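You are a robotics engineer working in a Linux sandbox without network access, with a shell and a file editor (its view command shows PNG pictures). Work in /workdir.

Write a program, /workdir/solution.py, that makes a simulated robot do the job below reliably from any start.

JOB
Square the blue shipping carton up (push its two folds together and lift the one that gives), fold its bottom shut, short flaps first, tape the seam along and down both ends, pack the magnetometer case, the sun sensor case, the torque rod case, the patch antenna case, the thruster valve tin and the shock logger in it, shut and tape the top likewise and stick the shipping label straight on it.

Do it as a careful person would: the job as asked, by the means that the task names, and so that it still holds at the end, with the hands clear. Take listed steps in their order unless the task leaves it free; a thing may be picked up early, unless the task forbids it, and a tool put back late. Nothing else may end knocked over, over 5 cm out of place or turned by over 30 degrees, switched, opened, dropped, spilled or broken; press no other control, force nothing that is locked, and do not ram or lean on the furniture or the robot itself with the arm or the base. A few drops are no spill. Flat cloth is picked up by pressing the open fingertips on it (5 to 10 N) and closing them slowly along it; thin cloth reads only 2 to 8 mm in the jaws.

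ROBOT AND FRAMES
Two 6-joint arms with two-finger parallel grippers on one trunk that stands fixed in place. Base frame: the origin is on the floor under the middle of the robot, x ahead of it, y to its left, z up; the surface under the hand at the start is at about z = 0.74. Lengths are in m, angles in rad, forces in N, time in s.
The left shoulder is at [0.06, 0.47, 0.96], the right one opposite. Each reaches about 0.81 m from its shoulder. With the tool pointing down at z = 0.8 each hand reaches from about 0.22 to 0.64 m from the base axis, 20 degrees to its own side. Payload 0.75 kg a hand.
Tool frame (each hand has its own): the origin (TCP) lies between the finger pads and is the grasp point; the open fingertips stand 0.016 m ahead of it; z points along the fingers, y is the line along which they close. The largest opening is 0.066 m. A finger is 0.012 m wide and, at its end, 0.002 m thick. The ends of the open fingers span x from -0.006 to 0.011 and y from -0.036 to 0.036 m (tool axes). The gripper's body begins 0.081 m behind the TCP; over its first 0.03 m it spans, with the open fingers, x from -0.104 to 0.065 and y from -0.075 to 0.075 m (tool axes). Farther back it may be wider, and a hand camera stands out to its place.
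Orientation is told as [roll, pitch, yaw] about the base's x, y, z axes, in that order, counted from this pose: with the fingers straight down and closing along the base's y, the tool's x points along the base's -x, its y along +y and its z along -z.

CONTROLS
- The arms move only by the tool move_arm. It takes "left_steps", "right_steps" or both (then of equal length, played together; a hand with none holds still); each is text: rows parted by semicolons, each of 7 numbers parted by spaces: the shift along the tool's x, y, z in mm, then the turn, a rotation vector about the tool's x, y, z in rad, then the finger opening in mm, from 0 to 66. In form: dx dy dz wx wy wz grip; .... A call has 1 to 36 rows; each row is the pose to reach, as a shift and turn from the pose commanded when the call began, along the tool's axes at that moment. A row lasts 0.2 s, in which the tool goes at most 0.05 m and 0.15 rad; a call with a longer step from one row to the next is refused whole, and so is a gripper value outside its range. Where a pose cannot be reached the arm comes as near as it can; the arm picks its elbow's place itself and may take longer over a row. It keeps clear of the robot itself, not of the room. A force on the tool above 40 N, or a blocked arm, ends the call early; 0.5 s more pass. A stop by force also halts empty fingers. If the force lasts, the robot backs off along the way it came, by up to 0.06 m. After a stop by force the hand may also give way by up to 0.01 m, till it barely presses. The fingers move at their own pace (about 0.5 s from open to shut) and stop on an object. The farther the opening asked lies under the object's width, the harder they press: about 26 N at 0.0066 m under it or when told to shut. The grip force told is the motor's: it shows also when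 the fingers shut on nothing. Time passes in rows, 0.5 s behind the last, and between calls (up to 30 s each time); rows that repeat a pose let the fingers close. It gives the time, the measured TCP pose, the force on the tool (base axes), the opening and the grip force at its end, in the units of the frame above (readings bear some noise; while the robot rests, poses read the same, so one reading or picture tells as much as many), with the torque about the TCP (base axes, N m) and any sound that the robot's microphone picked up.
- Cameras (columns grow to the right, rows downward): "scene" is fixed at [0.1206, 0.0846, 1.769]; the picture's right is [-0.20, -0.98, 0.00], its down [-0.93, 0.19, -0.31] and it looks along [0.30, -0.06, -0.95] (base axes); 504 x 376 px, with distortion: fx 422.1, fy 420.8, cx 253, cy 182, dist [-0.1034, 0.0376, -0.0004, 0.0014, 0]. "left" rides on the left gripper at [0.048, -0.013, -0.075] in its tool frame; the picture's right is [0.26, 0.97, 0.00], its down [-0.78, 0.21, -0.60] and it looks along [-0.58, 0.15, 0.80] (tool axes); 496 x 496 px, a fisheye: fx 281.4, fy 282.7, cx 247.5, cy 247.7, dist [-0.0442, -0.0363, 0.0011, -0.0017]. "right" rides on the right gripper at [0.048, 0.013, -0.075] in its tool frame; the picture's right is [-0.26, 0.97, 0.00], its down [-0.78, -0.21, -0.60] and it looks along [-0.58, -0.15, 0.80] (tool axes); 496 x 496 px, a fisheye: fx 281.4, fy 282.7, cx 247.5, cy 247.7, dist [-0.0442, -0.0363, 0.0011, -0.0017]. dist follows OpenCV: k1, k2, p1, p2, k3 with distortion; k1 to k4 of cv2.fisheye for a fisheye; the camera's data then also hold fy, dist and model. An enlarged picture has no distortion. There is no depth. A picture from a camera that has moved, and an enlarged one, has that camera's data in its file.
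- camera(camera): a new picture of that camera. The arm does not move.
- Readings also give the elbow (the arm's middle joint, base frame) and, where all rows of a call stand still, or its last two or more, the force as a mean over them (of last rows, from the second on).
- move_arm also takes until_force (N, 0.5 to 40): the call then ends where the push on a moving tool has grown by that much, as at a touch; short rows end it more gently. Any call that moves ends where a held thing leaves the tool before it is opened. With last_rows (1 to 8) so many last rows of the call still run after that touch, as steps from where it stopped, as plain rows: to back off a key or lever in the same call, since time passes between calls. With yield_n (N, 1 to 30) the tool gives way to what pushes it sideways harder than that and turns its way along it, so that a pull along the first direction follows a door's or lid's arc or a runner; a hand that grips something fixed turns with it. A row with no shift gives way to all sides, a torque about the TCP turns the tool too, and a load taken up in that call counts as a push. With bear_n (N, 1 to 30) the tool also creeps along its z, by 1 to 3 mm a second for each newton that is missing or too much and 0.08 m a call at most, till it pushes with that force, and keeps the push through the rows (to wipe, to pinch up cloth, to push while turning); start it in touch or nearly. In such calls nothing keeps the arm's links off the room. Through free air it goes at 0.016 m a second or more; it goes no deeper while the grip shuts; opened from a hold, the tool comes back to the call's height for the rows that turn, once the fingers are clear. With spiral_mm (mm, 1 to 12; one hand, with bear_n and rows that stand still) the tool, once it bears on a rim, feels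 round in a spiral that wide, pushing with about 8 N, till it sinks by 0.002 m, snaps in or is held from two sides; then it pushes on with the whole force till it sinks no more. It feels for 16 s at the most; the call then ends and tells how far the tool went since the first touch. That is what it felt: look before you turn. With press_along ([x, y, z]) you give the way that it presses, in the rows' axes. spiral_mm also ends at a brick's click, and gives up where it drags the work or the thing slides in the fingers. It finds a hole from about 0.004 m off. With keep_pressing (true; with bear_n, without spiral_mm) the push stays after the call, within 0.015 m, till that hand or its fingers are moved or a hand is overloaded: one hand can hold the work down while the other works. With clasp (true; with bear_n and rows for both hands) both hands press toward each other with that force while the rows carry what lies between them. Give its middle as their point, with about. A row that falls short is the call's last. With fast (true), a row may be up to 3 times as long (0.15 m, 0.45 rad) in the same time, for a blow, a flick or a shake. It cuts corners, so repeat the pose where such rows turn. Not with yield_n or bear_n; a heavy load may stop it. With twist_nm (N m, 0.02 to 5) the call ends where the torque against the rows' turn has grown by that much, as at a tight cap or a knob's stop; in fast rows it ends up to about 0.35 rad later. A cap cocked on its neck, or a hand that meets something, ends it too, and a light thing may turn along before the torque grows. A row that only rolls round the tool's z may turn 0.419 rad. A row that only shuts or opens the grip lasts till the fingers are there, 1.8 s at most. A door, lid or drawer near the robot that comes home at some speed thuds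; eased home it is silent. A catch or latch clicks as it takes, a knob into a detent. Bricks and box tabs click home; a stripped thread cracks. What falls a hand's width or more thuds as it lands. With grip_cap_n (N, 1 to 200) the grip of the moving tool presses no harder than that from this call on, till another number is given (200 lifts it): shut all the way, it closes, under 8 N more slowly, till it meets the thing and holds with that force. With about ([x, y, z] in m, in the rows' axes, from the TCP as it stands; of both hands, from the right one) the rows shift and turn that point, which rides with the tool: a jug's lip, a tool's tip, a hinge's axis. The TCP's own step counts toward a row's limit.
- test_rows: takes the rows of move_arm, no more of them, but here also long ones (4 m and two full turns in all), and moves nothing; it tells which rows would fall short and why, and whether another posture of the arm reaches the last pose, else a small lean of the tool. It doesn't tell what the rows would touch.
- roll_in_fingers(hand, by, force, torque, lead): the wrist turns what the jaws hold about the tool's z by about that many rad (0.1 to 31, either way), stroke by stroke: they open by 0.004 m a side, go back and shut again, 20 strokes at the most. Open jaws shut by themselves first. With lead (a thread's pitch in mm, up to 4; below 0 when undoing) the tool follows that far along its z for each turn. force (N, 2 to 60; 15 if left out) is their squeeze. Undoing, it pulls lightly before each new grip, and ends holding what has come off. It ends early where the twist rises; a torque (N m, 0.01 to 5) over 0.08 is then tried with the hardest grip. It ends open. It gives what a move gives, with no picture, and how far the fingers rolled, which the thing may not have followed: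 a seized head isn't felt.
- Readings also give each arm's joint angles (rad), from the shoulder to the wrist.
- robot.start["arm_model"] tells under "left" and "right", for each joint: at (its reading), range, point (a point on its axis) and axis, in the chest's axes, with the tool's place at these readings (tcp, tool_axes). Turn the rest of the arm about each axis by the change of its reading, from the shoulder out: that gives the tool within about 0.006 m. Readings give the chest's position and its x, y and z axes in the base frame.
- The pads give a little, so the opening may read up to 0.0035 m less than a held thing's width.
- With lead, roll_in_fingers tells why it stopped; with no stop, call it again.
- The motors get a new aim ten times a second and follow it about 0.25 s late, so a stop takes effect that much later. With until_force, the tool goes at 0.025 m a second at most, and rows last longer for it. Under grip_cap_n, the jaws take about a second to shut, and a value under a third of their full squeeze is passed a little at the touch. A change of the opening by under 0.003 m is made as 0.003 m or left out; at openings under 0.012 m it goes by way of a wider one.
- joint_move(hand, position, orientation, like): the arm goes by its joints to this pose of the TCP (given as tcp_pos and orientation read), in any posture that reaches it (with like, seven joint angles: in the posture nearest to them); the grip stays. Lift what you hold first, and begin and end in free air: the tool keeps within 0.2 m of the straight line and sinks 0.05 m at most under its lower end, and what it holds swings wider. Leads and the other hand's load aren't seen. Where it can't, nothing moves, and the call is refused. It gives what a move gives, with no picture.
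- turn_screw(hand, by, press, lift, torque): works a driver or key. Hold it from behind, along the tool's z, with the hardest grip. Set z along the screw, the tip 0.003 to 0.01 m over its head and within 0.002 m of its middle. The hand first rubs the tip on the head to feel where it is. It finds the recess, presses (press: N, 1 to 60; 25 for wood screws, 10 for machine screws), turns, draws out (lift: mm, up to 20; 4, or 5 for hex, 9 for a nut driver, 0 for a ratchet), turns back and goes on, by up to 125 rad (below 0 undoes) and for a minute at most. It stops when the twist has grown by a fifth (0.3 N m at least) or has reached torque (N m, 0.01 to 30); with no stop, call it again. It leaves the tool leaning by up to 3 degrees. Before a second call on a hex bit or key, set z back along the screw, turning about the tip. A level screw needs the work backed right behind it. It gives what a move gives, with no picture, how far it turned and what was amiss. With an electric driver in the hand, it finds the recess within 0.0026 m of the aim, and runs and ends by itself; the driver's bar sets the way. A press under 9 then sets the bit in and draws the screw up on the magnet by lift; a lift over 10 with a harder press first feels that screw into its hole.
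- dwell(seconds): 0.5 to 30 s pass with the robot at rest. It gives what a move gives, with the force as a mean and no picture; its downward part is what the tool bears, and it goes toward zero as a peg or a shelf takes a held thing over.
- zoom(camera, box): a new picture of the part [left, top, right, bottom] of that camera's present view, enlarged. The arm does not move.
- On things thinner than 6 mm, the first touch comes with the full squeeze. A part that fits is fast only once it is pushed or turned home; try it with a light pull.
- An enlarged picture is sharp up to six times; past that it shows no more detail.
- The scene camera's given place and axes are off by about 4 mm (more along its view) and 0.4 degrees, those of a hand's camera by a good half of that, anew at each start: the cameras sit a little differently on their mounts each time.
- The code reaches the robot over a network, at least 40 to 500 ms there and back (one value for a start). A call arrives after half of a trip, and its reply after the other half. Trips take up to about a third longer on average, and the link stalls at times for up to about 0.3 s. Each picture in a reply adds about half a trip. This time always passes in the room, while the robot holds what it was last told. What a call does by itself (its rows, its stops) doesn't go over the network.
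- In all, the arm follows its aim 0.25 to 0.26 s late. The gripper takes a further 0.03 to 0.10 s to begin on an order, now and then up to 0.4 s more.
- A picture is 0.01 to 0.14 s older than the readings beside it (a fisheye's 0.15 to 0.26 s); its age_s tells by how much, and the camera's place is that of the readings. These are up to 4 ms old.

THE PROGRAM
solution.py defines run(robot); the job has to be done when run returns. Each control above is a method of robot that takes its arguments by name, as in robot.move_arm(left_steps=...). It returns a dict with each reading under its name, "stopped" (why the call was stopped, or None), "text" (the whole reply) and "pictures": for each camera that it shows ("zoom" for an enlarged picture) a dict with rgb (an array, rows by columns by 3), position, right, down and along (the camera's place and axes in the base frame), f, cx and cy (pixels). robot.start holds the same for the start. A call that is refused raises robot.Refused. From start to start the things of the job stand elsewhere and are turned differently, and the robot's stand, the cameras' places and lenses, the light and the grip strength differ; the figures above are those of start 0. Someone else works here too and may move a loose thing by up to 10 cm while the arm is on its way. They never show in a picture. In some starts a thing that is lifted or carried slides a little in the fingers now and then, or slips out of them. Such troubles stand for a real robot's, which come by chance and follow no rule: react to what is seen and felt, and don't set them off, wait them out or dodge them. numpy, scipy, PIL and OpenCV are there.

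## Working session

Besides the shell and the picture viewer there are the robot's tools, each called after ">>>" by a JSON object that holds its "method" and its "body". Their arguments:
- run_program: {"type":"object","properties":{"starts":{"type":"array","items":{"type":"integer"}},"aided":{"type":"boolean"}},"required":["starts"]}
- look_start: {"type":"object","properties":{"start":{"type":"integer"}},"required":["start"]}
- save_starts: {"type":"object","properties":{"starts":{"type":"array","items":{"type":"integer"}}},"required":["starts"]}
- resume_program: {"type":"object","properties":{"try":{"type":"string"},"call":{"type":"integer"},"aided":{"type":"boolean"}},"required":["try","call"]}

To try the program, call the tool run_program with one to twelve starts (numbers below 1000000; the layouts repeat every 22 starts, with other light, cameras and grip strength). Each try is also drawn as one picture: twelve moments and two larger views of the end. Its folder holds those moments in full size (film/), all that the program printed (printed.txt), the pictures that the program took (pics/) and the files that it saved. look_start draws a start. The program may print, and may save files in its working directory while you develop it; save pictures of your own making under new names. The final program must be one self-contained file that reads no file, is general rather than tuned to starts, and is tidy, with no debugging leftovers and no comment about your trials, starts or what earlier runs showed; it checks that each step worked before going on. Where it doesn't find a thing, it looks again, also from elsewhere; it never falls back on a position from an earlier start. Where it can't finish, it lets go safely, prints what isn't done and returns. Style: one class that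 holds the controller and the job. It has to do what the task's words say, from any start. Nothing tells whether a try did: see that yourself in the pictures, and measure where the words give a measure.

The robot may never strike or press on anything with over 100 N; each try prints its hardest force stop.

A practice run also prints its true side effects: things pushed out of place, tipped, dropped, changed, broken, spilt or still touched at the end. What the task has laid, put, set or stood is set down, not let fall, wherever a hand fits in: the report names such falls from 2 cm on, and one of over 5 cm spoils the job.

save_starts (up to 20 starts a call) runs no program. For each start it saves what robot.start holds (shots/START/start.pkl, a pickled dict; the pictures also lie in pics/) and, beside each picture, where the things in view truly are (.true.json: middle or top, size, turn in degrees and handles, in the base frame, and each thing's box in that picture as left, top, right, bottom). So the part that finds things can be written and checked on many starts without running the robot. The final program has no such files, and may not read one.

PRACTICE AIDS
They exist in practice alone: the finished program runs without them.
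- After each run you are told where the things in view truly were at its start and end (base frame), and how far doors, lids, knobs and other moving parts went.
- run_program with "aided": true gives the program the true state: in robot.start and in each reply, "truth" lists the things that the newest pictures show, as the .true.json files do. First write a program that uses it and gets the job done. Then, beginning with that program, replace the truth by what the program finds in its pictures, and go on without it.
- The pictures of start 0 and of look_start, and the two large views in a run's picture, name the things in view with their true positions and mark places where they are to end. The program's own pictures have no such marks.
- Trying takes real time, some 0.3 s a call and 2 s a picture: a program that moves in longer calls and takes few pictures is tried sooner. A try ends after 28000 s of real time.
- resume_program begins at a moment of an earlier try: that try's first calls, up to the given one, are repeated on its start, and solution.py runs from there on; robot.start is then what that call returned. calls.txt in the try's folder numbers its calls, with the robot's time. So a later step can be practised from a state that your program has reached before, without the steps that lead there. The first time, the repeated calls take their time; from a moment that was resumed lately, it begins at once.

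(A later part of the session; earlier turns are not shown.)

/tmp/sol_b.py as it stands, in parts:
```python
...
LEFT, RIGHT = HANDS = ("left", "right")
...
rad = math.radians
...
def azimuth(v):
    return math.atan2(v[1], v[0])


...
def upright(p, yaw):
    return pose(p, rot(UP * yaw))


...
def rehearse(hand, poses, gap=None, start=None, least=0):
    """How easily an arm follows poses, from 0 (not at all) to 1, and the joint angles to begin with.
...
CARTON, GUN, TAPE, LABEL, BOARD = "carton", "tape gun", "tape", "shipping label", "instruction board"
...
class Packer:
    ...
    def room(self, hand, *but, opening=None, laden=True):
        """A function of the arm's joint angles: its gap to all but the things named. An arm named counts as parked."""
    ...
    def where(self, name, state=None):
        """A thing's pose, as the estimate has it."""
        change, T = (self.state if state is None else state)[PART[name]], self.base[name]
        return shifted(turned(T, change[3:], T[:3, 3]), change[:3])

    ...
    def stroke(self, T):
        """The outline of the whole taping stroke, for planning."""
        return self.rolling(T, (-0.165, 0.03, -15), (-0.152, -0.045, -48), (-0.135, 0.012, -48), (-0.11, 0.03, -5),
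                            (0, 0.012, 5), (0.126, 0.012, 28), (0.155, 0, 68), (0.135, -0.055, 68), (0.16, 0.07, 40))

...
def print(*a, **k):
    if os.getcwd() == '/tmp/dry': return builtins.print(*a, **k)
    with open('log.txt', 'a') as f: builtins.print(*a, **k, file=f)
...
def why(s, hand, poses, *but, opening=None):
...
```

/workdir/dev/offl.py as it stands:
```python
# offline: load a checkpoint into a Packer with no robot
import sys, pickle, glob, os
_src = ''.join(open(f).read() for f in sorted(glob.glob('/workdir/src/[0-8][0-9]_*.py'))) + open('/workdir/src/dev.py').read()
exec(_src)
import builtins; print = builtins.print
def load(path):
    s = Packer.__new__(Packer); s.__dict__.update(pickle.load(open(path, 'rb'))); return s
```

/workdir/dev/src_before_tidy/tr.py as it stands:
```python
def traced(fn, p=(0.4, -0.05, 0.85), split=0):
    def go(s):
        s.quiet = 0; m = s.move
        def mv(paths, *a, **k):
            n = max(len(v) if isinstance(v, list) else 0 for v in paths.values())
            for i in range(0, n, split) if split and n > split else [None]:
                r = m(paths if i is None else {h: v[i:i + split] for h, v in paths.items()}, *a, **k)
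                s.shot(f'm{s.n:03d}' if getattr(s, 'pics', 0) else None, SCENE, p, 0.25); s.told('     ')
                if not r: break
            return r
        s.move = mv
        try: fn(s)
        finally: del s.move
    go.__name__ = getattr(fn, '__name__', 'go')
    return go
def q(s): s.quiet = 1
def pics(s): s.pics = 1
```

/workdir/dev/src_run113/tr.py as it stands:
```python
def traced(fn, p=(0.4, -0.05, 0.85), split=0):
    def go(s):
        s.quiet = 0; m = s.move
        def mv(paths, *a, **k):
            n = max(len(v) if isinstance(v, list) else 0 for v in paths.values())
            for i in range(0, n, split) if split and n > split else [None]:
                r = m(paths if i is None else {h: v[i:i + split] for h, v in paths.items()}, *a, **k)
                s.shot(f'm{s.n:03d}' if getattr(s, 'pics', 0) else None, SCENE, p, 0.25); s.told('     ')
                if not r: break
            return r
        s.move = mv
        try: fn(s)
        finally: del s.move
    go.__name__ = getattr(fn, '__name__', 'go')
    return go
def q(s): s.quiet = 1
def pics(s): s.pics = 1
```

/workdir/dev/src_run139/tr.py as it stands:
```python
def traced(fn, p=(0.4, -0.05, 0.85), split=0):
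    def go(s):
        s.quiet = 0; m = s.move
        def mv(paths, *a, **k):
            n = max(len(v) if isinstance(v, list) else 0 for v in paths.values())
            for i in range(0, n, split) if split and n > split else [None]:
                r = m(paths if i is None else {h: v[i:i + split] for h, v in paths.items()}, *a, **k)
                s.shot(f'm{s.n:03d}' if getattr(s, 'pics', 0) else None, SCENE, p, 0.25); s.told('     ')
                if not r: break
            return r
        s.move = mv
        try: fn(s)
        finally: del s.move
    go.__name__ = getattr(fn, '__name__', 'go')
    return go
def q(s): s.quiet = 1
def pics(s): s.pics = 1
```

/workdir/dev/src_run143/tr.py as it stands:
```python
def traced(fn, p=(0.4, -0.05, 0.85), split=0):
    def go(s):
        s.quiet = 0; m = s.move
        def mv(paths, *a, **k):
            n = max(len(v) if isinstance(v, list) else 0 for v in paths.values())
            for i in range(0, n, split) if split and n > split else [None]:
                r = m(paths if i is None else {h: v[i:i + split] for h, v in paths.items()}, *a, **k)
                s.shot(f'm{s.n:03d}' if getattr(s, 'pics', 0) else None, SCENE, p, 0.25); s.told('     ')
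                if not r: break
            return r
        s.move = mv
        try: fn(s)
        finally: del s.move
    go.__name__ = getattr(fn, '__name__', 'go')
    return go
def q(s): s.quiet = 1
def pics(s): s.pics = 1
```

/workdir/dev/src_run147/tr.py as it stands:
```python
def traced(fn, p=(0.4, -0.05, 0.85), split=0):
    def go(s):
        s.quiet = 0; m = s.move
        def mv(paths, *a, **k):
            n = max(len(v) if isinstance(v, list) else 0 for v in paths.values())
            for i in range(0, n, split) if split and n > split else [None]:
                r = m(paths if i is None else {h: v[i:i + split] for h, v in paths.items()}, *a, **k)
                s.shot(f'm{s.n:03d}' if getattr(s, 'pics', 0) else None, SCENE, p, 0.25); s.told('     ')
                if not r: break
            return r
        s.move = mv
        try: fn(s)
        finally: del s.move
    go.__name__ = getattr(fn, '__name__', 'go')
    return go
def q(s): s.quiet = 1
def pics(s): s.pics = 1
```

```bash
cd /workdir/src; cat > /tmp/a.py <<'E'
exec(open('/workdir/dev/offl.py').read()); exec(open('tr.py').read()) if 0 else 0
for f in ('152_start182/s13','152_start180/s4'):
  s=load('/workdir/runs/%s.pkl'%f)
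  T0=s.where(CARTON); print(T0[:3,3], np.degrees(azimuth(T0[:3,0])), s.edge)
  T=upright((0.35,-0.1,T0[2,3]),rad(145)); print(why(s,RIGHT,s.stroke(T),CARTON,opening=0.02))
  yaws=(125,130,135,140,145,150,155); print('            ',yaws)
  for x in (0.325,0.35,0.38):
   for y in (-0.07,-0.1,-0.13,-0.16,-0.19):
    o=[]
    for yaw in yaws:
      T=upright((x,y,T0[2,3]),rad(yaw))
      o.append(rehearse(RIGHT,s.stroke(T),s.room(RIGHT,*HANDS,CARTON,'table',opening=0.02))[0])
    print('%.3f %.2f'%(x,y),np.round(o,2))
E
python3 /tmp/a.py; grep -h "^NOTE [0-9]" /workdir/runs/15[0-2]_start*/log.txt /workdir/runs/14*_start*/log.txt| awk '{print $2}' | awk -F, '$3>120' | sort | uniq -c | sort -k1nr | head -40 | paste - - - - -
```

```text
[0.355 0.038 0.792] 90.16497203856508 0.24800000000000008
{'room': (0.3), 'reach': (0.042), 'bend': (0.65), 'gap': ((0.005), 'platfo', 7)} || {'room': (0.3), 'reach': (0.042), 'bend': (0.9), 'gap': ((0.067), 'platfo', 0), 'lost': 4}
             (125, 130, 135, 140, 145, 150, 155)
0.325 -0.07 [0.   0.   0.   0.   0.24 0.24 0.  ]
0.325 -0.10 [0.   0.   0.   0.24 0.24 0.24 0.14]
0.325 -0.13 [0.   0.   0.24 0.24 0.24 0.24 0.14]
0.325 -0.16 [0.   0.24 0.24 0.24 0.24 0.24 0.17]
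0.325 -0.19 [0.24 0.24 0.24 0.24 0.24 0.24 0.24]
0.350 -0.07 [0.   0.   0.   0.   0.24 0.22 0.  ]
0.350 -0.10 [0.   0.   0.   0.24 0.24 0.24 0.  ]
0.350 -0.13 [0.   0.   0.24 0.24 0.24 0.24 0.  ]
0.350 -0.16 [0.   0.24 0.24 0.24 0.24 0.24 0.  ]
0.350 -0.19 [0.24 0.24 0.24 0.24 0.24 0.24 0.  ]
0.380 -0.07 [0.   0.   0.   0.   0.24 0.   0.  ]
0.380 -0.10 [0.   0.   0.   0.24 0.24 0.   0.  ]
0.380 -0.13 [0.   0.   0.24 0.24 0.24 0.   0.  ]
0.380 -0.16 [0.   0.24 0.24 0.24 0.24 0.   0.  ]
0.380 -0.19 [0.24 0.24 0.24 0.24 0.2  0.   0.  ]
[ 0.35  -0.     0.876] 91.15708595982093 0.24600000000000008
{'room': (0.38), 'reach': (0.028), 'bend': (0.93), 'gap': ((0.047), 'platfo', 6)} || {'room': (0.19), 'reach': (0.028), 'bend': (1.15), 'gap': ((0.067), 'platfo', 0), 'lost': 4}
             (125, 130, 135, 140, 145, 150, 155)
0.325 -0.07 [0.   0.   0.   0.   0.22 0.47 0.  ]
0.325 -0.10 [0.   0.   0.   0.13 0.86 0.54 0.  ]
0.325 -0.13 [0.   0.   0.08 0.83 0.99 0.54 0.  ]
0.325 -0.16 [0.   0.08 0.79 0.99 0.99 0.54 0.  ]
0.325 -0.19 [0.11 0.79 0.99 0.98 0.98 0.54 0.  ]
0.350 -0.07 [0.   0.   0.   0.   0.34 0.   0.  ]
0.350 -0.10 [0.   0.   0.   0.3  0.69 0.   0.  ]
0.350 -0.13 [0.   0.   0.23 0.96 0.7  0.   0.  ]
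0.350 -0.16 [0.   0.2  0.94 0.99 0.68 0.   0.  ]
0.350 -0.19 [0.21 0.92 0.99 0.99 0.61 0.   0.  ]
0.380 -0.07 [0 0 0 0 0 0 0]
0.380 -0.10 [0.  0.  0.  0.4 0.  0.  0. ]
0.380 -0.13 [0.   0.   0.37 0.71 0.   0.   0.  ]
0.380 -0.16 [0.   0.32 0.99 0.66 0.   0.   0.  ]
0.380 -0.19 [0.3  0.99 0.99 0.57 0.   0.   0.  ]
     12 0.35,-0.10,148	      9 0.35,-0.10,149	      9 0.35,-0.10,150	      6 0.34,-0.10,148	      6 0.35,-0.14,137
      6 0.35,-0.14,139	      4 0.35,-0.14,138	      3 0.32,-0.09,148	      3 0.33,-0.08,147	      3 0.34,-0.10,147
      3 0.35,-0.15,136	      3 0.35,-0.15,138	      3 0.36,-0.14,137	      2 0.33,-0.09,147	      2 0.35,-0.10,152
      2 0.38,-0.14,137	      1 0.32,-0.08,150	      1 0.32,-0.09,145	      1 0.33,-0.08,146	      1 0.33,-0.08,148
      1 0.33,-0.09,145	      1 0.33,-0.09,146	      1 0.34,-0.09,144	      1 0.34,-0.10,149	      1 0.35,-0.05,149
      1 0.35,-0.06,150	      1 0.35,-0.09,148	      1 0.35,-0.10,151	      1 0.35,-0.10,155	      1 0.35,-0.13,140
      1 0.35,-0.14,136	      1 0.35,-0.14,140	      1 0.35,-0.15,137	      1 0.35,-0.15,139	      1 0.36,-0.10,152
      1 0.36,-0.10,155	      1 0.36,-0.14,138	      1 0.36,-0.14,139	      1 0.36,-0.15,136	      1 0.36,-0.15,138
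```

```bash
cd /workdir/src; grep -n "slide_open\|slide_shut\|ASLANT" *.py; sed -n 160,269p 70_pack.py; cat 50_square.py
```

```text
05_shapes.py:91:ASLANT = [(x, y, yaw)
55_carry.py:62:                self.slide_shut()
55_carry.py:91:    def slide_shut(self):
55_carry.py:101:    def slide_open(self, places, ease):
70_pack.py:263:                self.slide_open(ACROSS, self.ease_of_packing)
80_job.py:11:            self.slide_open(ASLANT, self.ease_of_taping)
ychain.py:5:def diag(s): s.slide_open(s.spots(DIAG), s.ease_of_taping); T = s.where(CARTON); print('NOTE', T[:2, 3], round(math.degrees(azimuth(T[:3, 0]))), round(s.ease_of_taping(T), 2))
ychain.py:6:def back(s): s.slide_shut(s.spots(ACROSS))
        def path(choice):
            place, turn = choice
            H = turned(T @ hold, UP * turn, T[:3, 3])
            H = shifted(H, place - T[:3, 3] - UP * 0.001)
            return {hand: [shifted(backed(H, 0.03), UP * 0.04), shifted(H, UP * 0.02), H]}

        places = [p for p in level_grid((self.edge + 0.07, -0.6), (0.6, 0.6), 0.025, T[2, 3]).reshape(-1, 3)
                  if 0.3 < math.dist(p[:2], SHOULDER[hand][:2]) < 0.53]
        places.sort(key=lambda p: math.dist(p, T[:3, 3]) - 8 * min(clearance(vec(*p, 0)[None], taken), 0.085))
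        lying = azimuth((T @ hold)[:3, 0])
        choices = [(p, azimuth(SHOULDER[hand] - p) - lying + rad(turn)) for p in places[:12] for turn in (0, 60, -60)]
        choice, q = self.easiest("set down the " + name, choices, path, "table", most=0.6)
        self.expect(name, resting_on(self.put(hand, name, path(choice)[hand], q[hand]), T))
        self.park(hand)
        self.check_place(name)

    def work_space(self, longer=0.07, wider=0.11, ahead=0.02):
        """Where the carton is going to stand, with a margin."""
        x, y = self.spots(ACROSS)[0][:2, 3]
        return box((x + ahead, y, TABLE), (WIDTH + wider, LENGTH + longer, 0.4))

    def make_room(self):
        """Clear the carton's place, and bring in what would be hard to reach once it stands there."""
        def ease():
            carton, self.fixtures[CARTON] = self.base.pop(CARTON), self.work_space(0.04, 0.04, 0)
            ease = self.best_grasp(name)[0]
            self.base[CARTON] = carton
            del self.fixtures[CARTON]
            return ease * (clearance(balls_round(self.boxes(name)), self.work_space()) > 0)

        self.look_round()
        for name in ITEMS:
            if not self.attempt(self.set_aside, name, ease):
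                self.clear_hands()

    def slot_search(self, hand, name, grasp, T):
        """Ways for a held thing into its slot.

        The gripper's rail is nearly as wide as the carton. So the hand leans to the slot, and keeps each end of the
        rail away from its flap while that end passes the rim.
        """
        (x, y), (hold, width, own) = SLOTS[name], grasp
        ends = carton_boxes(SQUARE, np.zeros(4), SQUARE)[[3, 4, 9, 10]]
        body = np.vstack([finger_balls(width + 0.013), PALM])

        def path(choice):
            sign, pitch, lean = choice
            roll = math.degrees(math.asin(y / (0.112 * math.cos(rad(pitch)))))
            R = rolled(roll) @ facing((0, 0, 0), -UP, y=(0, sign, 0)) @ pitched(pitch)
            thing = corners(placed(R @ inverse(hold), SHAPES[name])).reshape(-1, 3)
            low = shifted(R, vec(x, y, FLOOR - thing[:, 2].min()) - thing.mean(0) * (1, 1, 0))
            to_rim = HINGE[0] + FLAP - np.sort(apply(low, RAIL)[:, 2].reshape(2, 2, 2).min(axis=(0, 2)))
            first, second = [shifted(low, (0, aside * np.sign(y), up))
                             for aside, up in zip((0.005, -0.008), to_rim + (-0.005, 0.008))]
            high = turned(first, (0, rad(lean) * (1 if hand == LEFT else -1), 0), first[:3, 3])
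            high = shifted(high, (-0.3 * x, 0, 0.215 - to_rim[0]))
            return [high, blend(high, first, 0.5), first, second, shifted(low, UP * 0.04), low]

        def margin(choice):
            return min(clearance(np.c_[apply(H, body[:, :3]), body[:, 3]], ends) for H in path(choice))

        pitches = [own + more for more in (0, 6, -6, 12, -12, 18, -18, 24, -24)
                   if -37 < own + more < 31 and ITEMS[name][0] * abs(more) < 1.5]
        choices = ((sign, pitch, lean) for least, most in ((0.011, 1), (0.004, 0.011)) for pitch in pitches
                   for lean in (0, 15, 30) for sign in (1, -1) if least < margin((sign, pitch, lean)) <= most)
        return choices, lambda choice: {hand: [T @ H for H in path(choice)]}, width

    def ease_of_packing(self, T, most=0.9):
        """How easy it is to put in the things that are left, with the carton at a pose."""
        for name in filter(self.base.__contains__, ITEMS):
            hand = min(HANDS, key=lambda hand: math.dist(SHOULDER[hand], self.where(name)[:3, 3]))
            most = max(self.ease_of(self.slot_search(hand, name, next(self.item_grasps(name, [pitch])), T), most=most)
                       for pitch in (12, -24))
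        return most

    def fell_in(self, name):
        """Tells whether a thing that slipped out of the hand went into the carton."""
        def over_carton(margin):
            place = apply(inverse(self.where(CARTON)), self.where(name)[:3, 3])
            return (np.abs(place[:2]) < vec(LENGTH, WIDTH) / 2 + margin).all()

        likely = over_carton(0.05)
        try:
            self.check_place(name)
        except Failed:
            if likely:
                return True
            raise
        return over_carton(0)

    def pack(self, name):
        """Set a thing down in its slot, after moving it or the carton if either is hard to reach."""
        def ease(hand, grasp):
            return self.ease_of(self.slot_search(hand, name, grasp, self.where(CARTON)), most=0.7)

        if name in self.fallen and self.fell_in(name):
            del self.base[name]
            return
        self.check_place(name)
        if self.best_grasp(name, ease)[0] < 0.3:
            self.see_carton()
            if self.ease_of_packing(self.where(CARTON)) < 0.3:
                self.park(*HANDS)
                self.slide_open(ACROSS, self.ease_of_packing)
            self.set_aside(name, lambda: self.best_grasp(name, ease)[0])
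        hand, grasp = self.pick(name, ease)
        self.see_carton()
        choices, path, _ = self.slot_search(hand, name, grasp, self.where(CARTON))
        choice, q = self.easiest("pack the " + name, choices, path, CARTON, most=0.7, laden=False)
        self.put(hand, name, path(choice)[hand], q[hand])

    # ------------------------------------------------------------ squaring up

    def shear(self):
        """The angle between the carton's walls: 0 when it is flat."""
        return self.state[PART[FOLDS]][0]

    def lying(self):
        """Of the carton on its side: the middle of the wall on the table, and the way along it to the left."""
        T = self.where(CARTON)
        return vec(*(T[:2, 3] + T[:2, 0] * WIDTH / 2 * math.cos(self.shear())), TABLE), T[:3, 0]

    def sheared(self, degrees, drift=0):
        """The pose and the folds' angles of the carton on its side, opened by so much and pushed to the right."""
        foot, u = self.lying()
        middle = foot + UP * CARD - u * drift + WIDTH / 2 * (UP * math.sin(rad(degrees)) - u * math.cos(rad(degrees)))
        return facing(middle, np.cross(UP, u), x=u), (degrees, 0, 0, 0, 0)

    def see_lying(self):
        """Measure where the carton lies and how far it has opened. Near square, only a side view tells that."""
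        self.see_guesses([self.sheared(degrees) for degrees in (math.degrees(self.shear()), 60, 40, 20, 2, 90)], LYING)
        if self.shear() > rad(75) and self.look_from_above(LEFT, self.where(CARTON)[:3, 3], 0.3, (0.7, -0.4)):
            self.expect_carton(*self.sheared(math.degrees(self.shear())), LYING)
            self.see(CARTON, LEFT, 0.03)
            self.park(LEFT)

    def square_up(self):
        """Open the flat carton. It gives only to a push at the height of its creases, so a few heights are tried."""
        self.see_lying()
        for heights in ((0, 0), (-0.001, -0.0015), (0.001, 0.0015), (-0.001, 0.0015), (0.001, -0.0015)) * 2:
            for _ in range(3):
                if self.shear() > rad(12) or self.room_to_open(self.where(CARTON)) or not self.slide_flat():
                    break
            if self.shear() < rad(12):
                self.lift_fold(heights)
            if self.shear() > rad(12):
                self.overbend()
            if self.shear() > rad(84):
                return
        raise Failed("the carton doesn't stay square")

    def room_to_open(self, T):
        """Tells whether the flat carton, at a pose, would be clear of the robot's stand and have its folds in reach."""
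        actual = self.where(CARTON)
        self.expect(CARTON, T)
        try:
            return corners(self.boxes(CARTON))[..., 0].min() > 0.18 and self.to_folds((0, 0)) and self.to_folds()
        except Failed:
            return False
        finally:
            self.expect(CARTON, actual)

    def slide_flat(self):
        """Slide the flat carton by the fingertips to a place where it can be opened. Tells whether there is one."""
        T, boxes = self.where(CARTON), self.boxes(CARTON)
        others = balls_round(self.surroundings(CARTON, "table", "platform"))
        spots = [facing((x, y, T[2, 3]), (-1, 0, 0), x=(0, 1, 0))
                 for x in (0.36, 0.39, 0.34, 0.43) for y in (-0.07, -0.03, -0.11, 0.01, -0.15)]
        clear = (spot for spot in spots
                 if all(clearance(others, placed(blend(T, spot, t) @ inverse(T), boxes)) > 0 for t in (0.5, 0.75, 1)))
        goal, paths = next(filter(self.room_to_open, clear), None), {}

        def path(hand, along, across, tilt):
            start = self.where(CARTON)
            tip = vec(*apply(start, (along, 0, across))[:2], TABLE + 0.024)
            H = pointing(tip, unit((tip - SHOULDER[hand]) * (1, 1, 0)), tilt, x=-UP)
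            on = [blend(start, goal, t) @ inverse(start) @ H for t in np.linspace(0, 1, 5)]
            return [shifted(on[0], UP * 0.05), *on, shifted(on[-1], UP * 0.05)]

        def plan():
            goals = {}
            for hand, side in SIDES:
                choices = itertools.product((0.1 * side, 0.15 * side), (0, -0.04, 0.04, 0.09), (25, 40, 10))
                paths[hand], q = self.easiest("slide the flat carton", [path(hand, *choice) for choice in choices],
                                              lambda poses: {hand: poses}, CARTON, "table", opening=0.03, most=0.7)
                goals[hand] = q[hand], 0.03
            return goals

        if goal is None:
            return False
        self.approach(CARTON, plan)
        self.move({hand: paths[hand][1] for hand in HANDS}, 0.06)
        depths = self.lower_onto({hand: paths[hand][1] for hand in HANDS}, np.arange(0.004, 0.035, 0.003))
        self.move({hand: [shifted(H, -UP * depths[hand]) for H in paths[hand][2:-1]] for hand in HANDS}, 0.03)
        self.move({hand: shifted(self.at(hand), UP * 0.06) for hand in HANDS}, 0.06)
        self.park(*HANDS)
        self.see_guesses([(blend(T, goal, t), (2, 0, 0, 0, 0)) for t in (1, 0.7, 0.3, 0)], LYING)
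        return True

    def lower_onto(self, poses, depths):
        """Lower hands step by step below some poses, each till it bears on something. Gives how far they went."""
        free, gone = {hand: self.reading[hand + "_force"][2] for hand in poses}, {}
        for depth in depths:
            high = [hand for hand in poses if self.reading[hand + "_force"][2] < free[hand] + 10]
            if high:
                gone.update(dict.fromkeys(high, depth))
                self.move({hand: shifted(poses[hand], -UP * depth) for hand in high}, 0.012, rest=1)
        return gone

    def at_fold(self, hand, angle, out=0.0, up=0.0):
        """A hand at its fold when the carton is sheared to so many degrees.

        The left fingers prop their fold, and in the end push the carton along. Of the right ones the lower is at
        the crease, or, with some depth, behind the wall while the upper is on the top.
        """
        (foot, u), (along, tilt, skew, drift, height, depth) = self.lying(), self.stance[hand]
        foot = foot + np.cross(UP, u) * along - u * np.interp(angle, (64, 80), (0, drift)) + UP * (height + up)
        skewed = rot(UP * rad(np.interp(angle, (50, 80), (skew, skew / 2 * (hand == LEFT))))) @ u
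        if hand == LEFT:
            tip = foot + u * (LENGTH / 2 + 0.004 + out) + UP * np.interp(angle, (54, 64), (0.0025, 0.012))
            return pointing(tip, -skewed, np.interp(angle, (70, 88), (tilt, 44 + abs(skew) / 10)), y=skewed)
        tilt = np.interp(angle, (30, 70, 100, 135), (tilt, 32, 32, 24))
        slant = max(rad(angle), SQUARE - rad(tilt))
        wall = WIDTH * (UP * math.sin(rad(angle)) - u * math.cos(rad(angle)))
        behind = depth * (ASTRIDE * math.sin(rad(tilt)) / math.sin(slant) - CARD)
        tip = foot - u * (LENGTH / 2 + 0.003 + out) + UP * CARD + wall
        tip += behind * (u * math.cos(slant) - UP * math.sin(slant))
        return pointing(tip, skewed, tilt, y=skewed) @ pose((0, ASTRIDE / 2, 0))

    def to_folds(self, heights=None):
        """Each hand's joint angles and opening beside its fold, held so that it can follow that fold.

        With heights it is to lift the fold, and without to bend the carton past square.
        """
        start, goals = math.degrees(self.shear()), {}
        drifts = [0] if heights else np.clip(self.lying()[0][1] + 0.04, 0.04, 0.11) + vec(0, 0.04, -0.04)

        def sweep(choice):
            self.stance[hand] = choice
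            return {hand: [self.at_fold(hand, start, 0.012, 0.05), self.at_fold(hand, start, 0.012)]
                    + [self.at_fold(hand, angle) for angle in np.linspace(start, end, 13)]
                    + [self.at_fold(hand, end, 0.06, 0.1)]}

        ends, depth = ((66, 75), 0) if heights else ((88, 135), 1)
        for hand, height, end, opening in zip(HANDS, heights or (0, 0), ends, (0, ASTRIDE)):
            choices = [(along, tilt, skew, drift, height, depth)
                       for tilt in (28, 20) for skew in (0, -25, 25, -45, 45)
                       for drift in (drifts if hand == LEFT else self.stance[LEFT][3:4])
                       for along in (0, 0.035, -0.035)]
            self.stance[hand], q = self.easiest("reach the folds", choices, sweep, CARTON, "table", opening=opening)
            goals[hand] = q[hand], opening
        return goals

    def bend(self, angles, share=1.0, hands=HANDS, speed=0.06, rest=0):
        """Follow the folds through some angles, pushing with a share of the force that this takes."""
        paths, u = {hand: [] for hand in hands}, self.lying()[1]
        for angle in angles:
            inward = np.interp(angle, (12, 26, 60, 80, 88, 105, 135), (19, 15, 8, 8, 18, 16, 10))
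            onward = np.interp(angle, (2, 90, 135), (0, 6.5, 9))
            force = share * rot(np.cross(UP, u) * rad(angle)) @ (u * inward + UP * onward)
            for hand in hands:
                push = force if hand == RIGHT else -u * (force @ u)
                paths[hand].append(self.pressing(hand, self.at_fold(hand, angle), push))
        return self.move(paths, speed, rest)

    def leave_folds(self, degrees, *hands):
        """Draw hands back from the carton, which is then sheared by about so much."""
        u = self.lying()[1]
        self.move({hand: [shifted(self.at(hand), u * (out if hand == LEFT else -out) + UP * up)
                          for out, up in ((0.008, 0.004), (0.05, 0.08))] for hand in hands}, 0.08)
        self.expect_carton(*self.sheared(degrees, self.stance[RIGHT][3]), LYING)
        self.stance[RIGHT] = self.stance[RIGHT][:3] + (0,) + self.stance[RIGHT][4:]
        self.park(*hands)

    def free_fingers(self):
        """Draw the hands off the flat carton. A finger caught in its fold slides out while the other hand holds it."""
        for _ in range(3):
            foot, u = self.lying()
            self.move({hand: self.at_fold(hand, 0, 0.03, 0.002) for hand in HANDS}, 0.03)
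            self.loosen(CARTON)
            self.see(CARTON, SCENE, 0.04)
            came = (self.lying()[0] - foot) @ u
            if abs(came) < 0.012:
                return
            caught, hand = HANDS if came > 0 else HANDS[::-1]
            over, along = [self.at_fold(hand, 0, out, 0.03) for out in (0.03, -0.2)], self.stance[caught][0]
            aside = np.cross(UP, u) * (math.copysign(0.075, along) - along)
            self.move({hand: over + [self.pressing(hand, self.at_fold(hand, 0, -0.2, 0.004), -UP * 12)]}, 0.05)
            self.move({caught: [shifted(self.at_fold(caught, 0, out), aside) for out in (0.003, 0.02)]}, 0.02, rest=2)
            self.move({hand: over[::-1]}, 0.06)

    def lift_fold(self, heights):
        """Push the two folds together and lift the right one; push harder if the whole carton rises with it."""
        def span():
            return math.dist(self.at(LEFT)[:3, 3], apply(self.at(RIGHT), (0, -ASTRIDE / 2, 0)))

        self.approach(CARTON, lambda: self.to_folds(heights))
        start = math.degrees(self.shear())
        self.move({hand: [self.at_fold(hand, start, 0.01, 0.05), self.at_fold(hand, 1, 0.01, 0.003)]
                   for hand in HANDS}, 0.08)
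        self.lower_onto({hand: self.at_fold(hand, 0, 0.01) for hand in HANDS}, np.arange(0.002, 0.013, 0.002))
        for hand in HANDS:
            self.touches_table(hand)
        gives = (self.move({hand: [self.at_fold(hand, start, out) for out in (0.01, 0)] for hand in HANDS}, 0.02)
                 and self.bend([start], speed=0.03) and span() > LENGTH + WIDTH - 0.015)
        if gives:
            before = span()
            gives = self.bend(np.linspace(start, 26, 7)[1:], speed=0.04)
            if gives and before - span() < 0.005:
                gives = self.bend([26], 1.5, speed=0.02, rest=3)
            gives = gives and 0.005 < before - span() < 0.028
            if gives and self.bend(range(30, 76, 5), rest=15):
                self.bend((68, 60, 52, 44), 0.2)
            else:
                self.bend(np.linspace(26, start, 5), 0.6)
        if not gives:
            self.free_fingers()
        self.leave_folds(25 if gives else start, *HANDS)
        self.see_lying()

    def overbend(self):
        """Bend the carton far past square, as it springs back by some 50 degrees."""
        self.approach(CARTON, self.to_folds)
        start = math.degrees(self.shear()) - 2
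        self.move({hand: [self.at_fold(hand, start, 0.012, up) for up in (0.05, 0)] for hand in HANDS}, 0.06)
        if self.bend([start], 0.5) and self.bend(np.linspace(start + 4, 88, 14)):
            self.leave_folds(88, LEFT)
            if self.bend(range(92, 138, 4), 1, [RIGHT], rest=20):
                self.bend(range(132, 95, -6), 0.6, [RIGHT])
                self.bend((92, 86), 0.1, [RIGHT])
            self.leave_folds(90, RIGHT)
        else:
            self.leave_folds(start, *HANDS)
        self.see_lying()
```

```bash
cd /workdir/runs; for r in 152_start180 152_start187; do echo $r; awk '/== 3 /,/== 4 /' $r/log.txt | cut -c1-230 | head -48; done
```

```text
152_start180
== 3 square the carton up
  [56] fit carton scene 0.99 [ 0.374 -0.068  0.746] 102.8 [ 2.  0.  0. -0.  0.] 
  easiest take the torque rod case ['T', 0.028, 0] {'l': (0.98, [-0.5, 0.7, 1.3, 0.1, 1.0, -2.0])}
  easiest take the patch antenna case ['T', 0.055, 0] {'l': (0.98, [-0.5, 0.4, 1.7, 0.0, 1.0, -1.9])}
  easiest take the thruster valve tin ['T', 0.048, 0] {'l': (0.92, [-0.3, 0.8, 1.0, 0.0, 1.3, 1.3])}
  easiest take the shock logger ['T', 0.036, 0] {'l': (0.98, [-0.0, 0.1, 2.2, 0.0, 0.8, -2.0])}
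  easiest reach the folds [0, 28, 0, 0, 0, 0] {'l': (0.99, [-0.7, 0.3, 2.2, -0.9, 0.3, -0.2])}
  easiest reach the folds [0.035, 28, 0, 0, 0, 0] {'r': (0.92, [0.3, 0.4, 2.1, 0.7, 0.8, -0.4])}
  [60] fit carton left 0.97 [ 0.374 -0.069  0.746] 103.9 [ 2.  0.  0. -0.  0.] [-0.   0.5 -0.5  0.3  0.3  0.8]
  [62] fit carton right 1.00 [ 0.375 -0.069  0.746] 103.1 [ 2. -0. -0.  0. -0.] [ 1.  -0.4  0.4 -1.4 -0.8 -4.3]
[63] t=120 mv | l [0.326 0.144 0.746] e[2 0 0] F[-2  4  3] g0.0/26 | r [ 0.386 -0.274  0.757] e[-1  0 -1] F[2 1 1] g35.9
[64] t=122 mv | l [0.326 0.143 0.741] e[ 1 -1  0] F[-3  4  3] g0.0/25 | r [ 0.385 -0.274  0.752] e[-1  0  2] F[-10  -6  12] g35.9
[65] t=123 mv | l [0.326 0.142 0.74 ] e[ 1 -2  1] F[-3  3  4] g0.0/26 | r [ 0.385 -0.274  0.751] e[-1  0  2] F[-10  -6  12] g35.9
[66] t=124 mv | l [0.326 0.142 0.739] e[ 1 -2  3] F[-5  6  8] g0.0/26 | r [ 0.385 -0.274  0.751] e[-1  0  2] F[-9 -6 12] g35.9
[67] t=126 mv | l [0.327 0.141 0.739] e[ 2 -3  4] F[-6  9 12] g0.0/26 | r [ 0.385 -0.274  0.751] e[-1  0  1] F[-9 -5 11] g35.9
[68] t=127 mv | l [0.327 0.14  0.739] e[ 2 -4  6] F[-11  15  20] g0.0/26 | r [ 0.385 -0.274  0.751] e[-1  0  1] F[-8 -6  9] g35.9
[69] t=128 STOP stopped in row 6 (right hand): the force on the tool passed its limit at 45 N (the readings are from | l [0.327 0.14  0.739] e[ 2 -4  6] F[-6  9 12] g0.0/26 | r [ 0.386 -0.274  0.751] e[-1  0 11] F[-3 -3 10] g35.5
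[71] t=130 mv | l [0.328 0.139 0.74 ] e[ 1 -1  1] F[ 0 -1 -2] g0.0/26 | r [ 0.385 -0.274  0.752] e[0 0 0] F[-2  0  4] g35.5
[72] t=132 mv | l [0.328 0.134 0.743] e[1 0 0] F[-2  3  2] g0.0/26 | r [ 0.384 -0.265  0.758] e[ 0 -1  1] F[-3  0  0] g35.9
[73] t=134 mv | l [0.331 0.129 0.746] e[ -1  14 -12] F[-3 18  0] g0.0/26 | r [ 0.382 -0.261  0.758] e[  8 -14  -2] F[ -1 -18  -1] g38.2/8
[74] t=137 mv | l [0.332 0.13  0.746] e[ 1 11 -8] F[-1  9  0] g0.0/26 | r [ 0.378 -0.246  0.824] e[  7 -11   0] F[  0 -11  -1] g37.1/4
[75] t=145 mv | l [0.327 0.133 0.752] e[-2  6 -6] F[1 1 0] g0.0/25 | r [ 0.353 -0.138  0.917] e[5 0 6] F[-2 -5  7] g35.9
[76] t=147 mv | l [0.33  0.131 0.748] e[ 2 -2  3] F[-4  5  6] g0.0/26 | r [ 0.371 -0.216  0.87 ] e[-1  0  1] F[1 1 2] g35.9
[77] t=151 mv | l [0.318 0.18  0.826] e[-1  1 -1] F[ 4 -3 -4] g0.0/26 | r [ 0.383 -0.265  0.95 ] e[1 0 0] F[ 0  0 -4] g35.9
  [80] fit carton scene 0.98 [ 0.374 -0.062  0.779] 102.7 [22.  0.  0.  0.  0.] 
  easiest reach the folds [0, 28, 0, 0.055, 0, 1] {'l': (0.99, [-0.7, 0.3, 2.2, -0.9, 0.3, -0.1])}
  easiest reach the folds [0, 28, 0, 0.055, 0, 1] {'r': (0.99, [0.3, 0.3, 1.9, 0.6, 1.0, -0.3])}
  [84] fit carton left 1.00 [ 0.375 -0.06   0.779] 104.0 [21.  0.  0.  0.  0.] [-0.1  0.4 -0.3  0.5  0.4  0.8]
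  [86] fit carton right 1.01 [ 0.375 -0.062  0.779] 102.8 [22.  0. -0.  1.  1.] [ 1.1 -0.1  0.1 -1.3 -0.8 -4.5]
[87] t=174 mv | l [0.329 0.149 0.743] e[3 1 1] F[-3  4  4] g0.0/26 | r [ 0.417 -0.251  0.795] e[ 0 -1  0] F[1 0 2] g35.9
[88] t=175 mv | l [0.333 0.13  0.749] e[1 2 0] F[-5  8  6] g0.0/26 | r [ 0.412 -0.232  0.795] e[ 3 -3  0] F[-5 -5  3] g36.3
[89] t=182 mv | l [0.344 0.084 0.754] e[ 2  8 -5] F[-2  9  4] g0.0/25 | r [ 0.392 -0.146  0.907] e[11  3 24] F[-4 -7 19] g39.0/10
[90] t=185 mv | l [0.332 0.132 0.833] e[-1  0 -1] F[ 4 -4 -3] g0.0/26 | r [ 0.392 -0.144  0.907] e[11  4 24] F[-3 -6 19] g39.4/10
[92] t=198 mv | l [0.152 0.613 1.044] e[1 2 1] F[ 2  2 -2] g0.0/26 | r [ 0.373 -0.04   0.859] e[11  6 28] F[ -4 -10  19] g36.3
[93] t=202 mv | l [0.152 0.613 1.044] e[1 2 1] F[ 1  2 -1] g0.0/26 | r [ 0.381 -0.126  0.899] e[-1  4  9] F[4 5 3] g36.7
[94] t=203 mv | l [0.152 0.613 1.044] e[1 2 1] F[ 1  2 -1] g0.0/26 | r [ 0.393 -0.152  0.907] e[-1  1  2] F[5 4 1] g36.3
[95] t=205 mv | l [0.152 0.613 1.045] e[1 2 2] F[ 2  2 -1] g0.0/25 | r [ 0.404 -0.202  0.989] e[ 0 -1  1] F[ 0  1 -3] g35.9
  [97] fit carton scene 0.96 [ 0.372 -0.06   0.828] 102.2 [91. -0. -0.  0.  1.] 
  [100] fit carton left 0.97 [ 0.373 -0.061  0.829] 102.4 [90. -1.  0.  0.  0.] [-0.1  0.4 -0.3  0.5  0.3  0.8]
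 truth None 
checkpoint s3 call 101
== 4 stand it bottom up
152_start187
== 3 square the carton up
  [67] fit carton scene 0.99 [ 0.359 -0.062  0.747] 89.6 [ 2.  0.  0. -0.  0.] 
  easiest take the patch antenna case ['T', 0.055, 0] {'l': (0.96, [-0.4, 0.0, 2.3, 0.0, 0.8, -0.8])}
  easiest take the thruster valve tin ['T', 0.048, 0] {'l': (0.73, [-0.5, 0.8, 1.0, -0.1, 1.1, -1.3])}
  easiest take the shock logger ['T', 0.036, 0] {'l': (0.98, [-0.6, 0.4, 1.8, 0.0, 1.0, -1.6])}
  easiest reach the folds [0, 28, 0, 0, 0, 0] {'l': (0.99, [-0.6, 0.4, 2.0, -0.8, 0.6, 0.1])}
  easiest reach the folds [0, 28, 0, 0, 0, 0] {'r': (0.99, [0.3, 0.2, 2.2, 0.8, 0.7, -0.3])}
  [71] fit carton left 0.96 [ 0.359 -0.064  0.746] 90.4 [ 2.  0.  0. -0.  0.] [-0.1  0.2 -0.2 -0.1 -0.4  2.8]
  [73] fit carton right 1.00 [ 0.358 -0.063  0.746] 89.9 [ 2. -0.  0.  0. -0.] [-0.3 -0.1 -0.2 -1.1  1.   2.9]
[74] t=148 mv | l [0.36  0.155 0.747] e[ 2 -1  1] F[-3  3  4] g0.0/25 | r [ 0.357 -0.265  0.758] e[-1  0  0] F[0 0 4] g36.0
[75] t=150 mv | l [0.36  0.154 0.742] e[ 2 -1  1] F[-3  3  2] g0.0/24 | r [ 0.356 -0.265  0.751] e[-1  0  1] F[-6 -4  7] g36.0
[76] t=152 mv | l [0.361 0.154 0.74 ] e[ 3 -2  2] F[-4  3  5] g0.0/24 | r [ 0.357 -0.265  0.751] e[-1  0  3] F[-11  -8  14] g36.0
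[77] t=153 mv | l [0.361 0.153 0.74 ] e[ 3 -2  3] F[-4  5  7] g0.0/24 | r [ 0.357 -0.265  0.75 ] e[0 1 3] F[-11  -7  14] g35.9
[78] t=154 mv | l [0.361 0.153 0.74 ] e[ 3 -3  5] F[-6  9 14] g0.0/24 | r [ 0.357 -0.265  0.75 ] e[0 1 3] F[-10  -6  13] g35.9
[79] t=156 STOP stopped in row 4 (right hand): the force on the tool passed its limit at 40 N (the readings are from | l [0.361 0.152 0.74 ] e[ 3 -3  7] F[-3  4  8] g0.0/24 | r [ 0.359 -0.264  0.751] e[1 1 9] F[-3 -2  8] g35.4
[81] t=158 mv | l [0.361 0.152 0.74 ] e[0 0 0] F[0 0 2] g0.0/24 | r [ 0.358 -0.264  0.751] e[0 0 0] F[0 0 4] g35.5
[82] t=160 STOP stopped in row 6 (right hand): the force on the tool passed its limit at 41 N (the readings are from | l [0.362 0.152 0.74 ] e[ 3 -3  9] F[-3  3  6] g0.0/24 | r [ 0.359 -0.264  0.751] e[ 1  1 11] F[-3 -2  8] g35.5
[84] t=163 mv | l [0.361 0.152 0.74 ] e[0 0 0] F[-1 -1  0] g0.0/24 | r [ 0.358 -0.264  0.751] e[0 0 0] F[0 1 4] g35.5
[85] t=166 mv | l [0.36  0.145 0.743] e[2 0 1] F[-3  2  3] g0.0/24 | r [ 0.359 -0.255  0.758] e[1 1 0] F[-4 -1  3] g36.0
[86] t=167 mv | l [0.359 0.142 0.745] e[  4  16 -10] F[-1 19  0] g0.0/24 | r [ 0.359 -0.253  0.76 ] e[  5 -13  -5] F[  0 -18  -2] g38.5/9
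[87] t=170 mv | l [0.358 0.143 0.744] e[ 2 12 -7] F[ 1 10  0] g0.0/24 | r [ 0.358 -0.238  0.825] e[ 6 -9 -2] F[  0 -12  -1] g37.4/5
[88] t=178 mv | l [0.356 0.143 0.752] e[-1  5 -4] F[0 3 1] g0.0/24 | r [ 0.358 -0.126  0.919] e[6 0 8] F[-3 -6  7] g35.7
[89] t=181 mv | l [0.36  0.143 0.744] e[2 0 1] F[-4  4  2] g0.0/24 | r [ 0.357 -0.208  0.87 ] e[ 1 -1  0] F[0 0 4] g36.1
[90] t=184 mv | l [0.359 0.194 0.823] e[-1  1 -2] F[ 4 -2 -4] g0.0/25 | r [ 0.359 -0.257  0.95 ] e[2 1 0] F[ 0  0 -4] g36.0
  [93] fit carton scene 0.99 [ 0.358 -0.056  0.779] 89.0 [24.  0. -0.  0.  0.] 
  easiest reach the folds [0, 28, 0, 0.062, 0, 1] {'l': (0.99, [-0.6, 0.4, 2.0, -0.8, 0.6, 0.1])}
  easiest reach the folds [0, 28, 0, 0.062, 0, 1] {'r': (0.99, [0.4, 0.1, 2.2, 0.7, 0.7, -0.1])}
  [97] fit carton left 0.98 [ 0.358 -0.056  0.779] 89.5 [24.  0. -0.  0.  0.] [-0.1  0.1 -0.1  0.1 -0.6  2.9]
  [99] fit carton right 1.00 [ 0.357 -0.057  0.779] 89.0 [24.  0.  0.  0.  1.] [-0.2  0.2 -0.4 -1.   1.1  2.9]
[100] t=210 mv | l [0.362 0.155 0.744] e[ 1 -2  1] F[-3  3  4] g0.0/25 | r [ 0.353 -0.249  0.801] e[ 0 -1  0] F[1 0 4] g36.0
[101] t=211 mv | l [0.363 0.143 0.746] e[ 4  6 -1] F[-6 13  7] g0.0/24 | r [ 0.355 -0.236  0.802] e[ 3 -5  0] F[ -4 -12   6] g37.1/4
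[102] t=218 mv | l [0.362 0.085 0.753] e[ 5  9 -4] F[0 9 4] g0.0/24 | r [ 0.354 -0.151  0.906] e[10  5 21] F[-5 -6 17] g39.0/10
[103] t=222 mv | l [0.362 0.134 0.831] e[-1  0 -2] F[ 3 -4 -3] g0.0/24 | r [ 0.354 -0.151  0.906] e[10  6 21] F[-4 -6 18] g39.0/10
[106] t=237 mv | l [0.149 0.611 1.04 ] e[-2 -1 -3] F[2 1 1] g0.0/25 | r [ 0.36  -0.042  0.859] e[10  6 28] F[ -4 -10  19] g36.2
[107] t=240 mv | l [0.149 0.61  1.04 ] e[-2 -1 -3] F[2 2 1] g0.0/24 | r [ 0.35  -0.131  0.898] e[1 4 6] F[5 6 4] g36.6/2
[108] t=242 mv | l [0.149 0.61  1.04 ] e[-2 -1 -3] F[2 2 0] g0.0/24 | r [ 0.353 -0.158  0.906] e[-1  1  0] F[3 4 0] g36.2
[109] t=244 mv | l [0.149 0.61  1.04 ] e[-2 -1 -3] F[0 2 1] g0.0/24 | r [ 0.354 -0.207  0.986] e[1 1 0] F[ 1  0 -4] g36.0
  [111] fit carton scene 0.80 [ 0.357 -0.056  0.828] 88.5 [93.  0.  1.  0.  1.] 
  [114] fit carton left 1.00 [ 0.358 -0.055  0.828] 88.4 [92. -1.  0.  0.  0.] [-0.1  0.2 -0.1 -0.1 -0.4  2.8]
 truth None 
checkpoint s3 call 115
== 4 stand it bottom up
```

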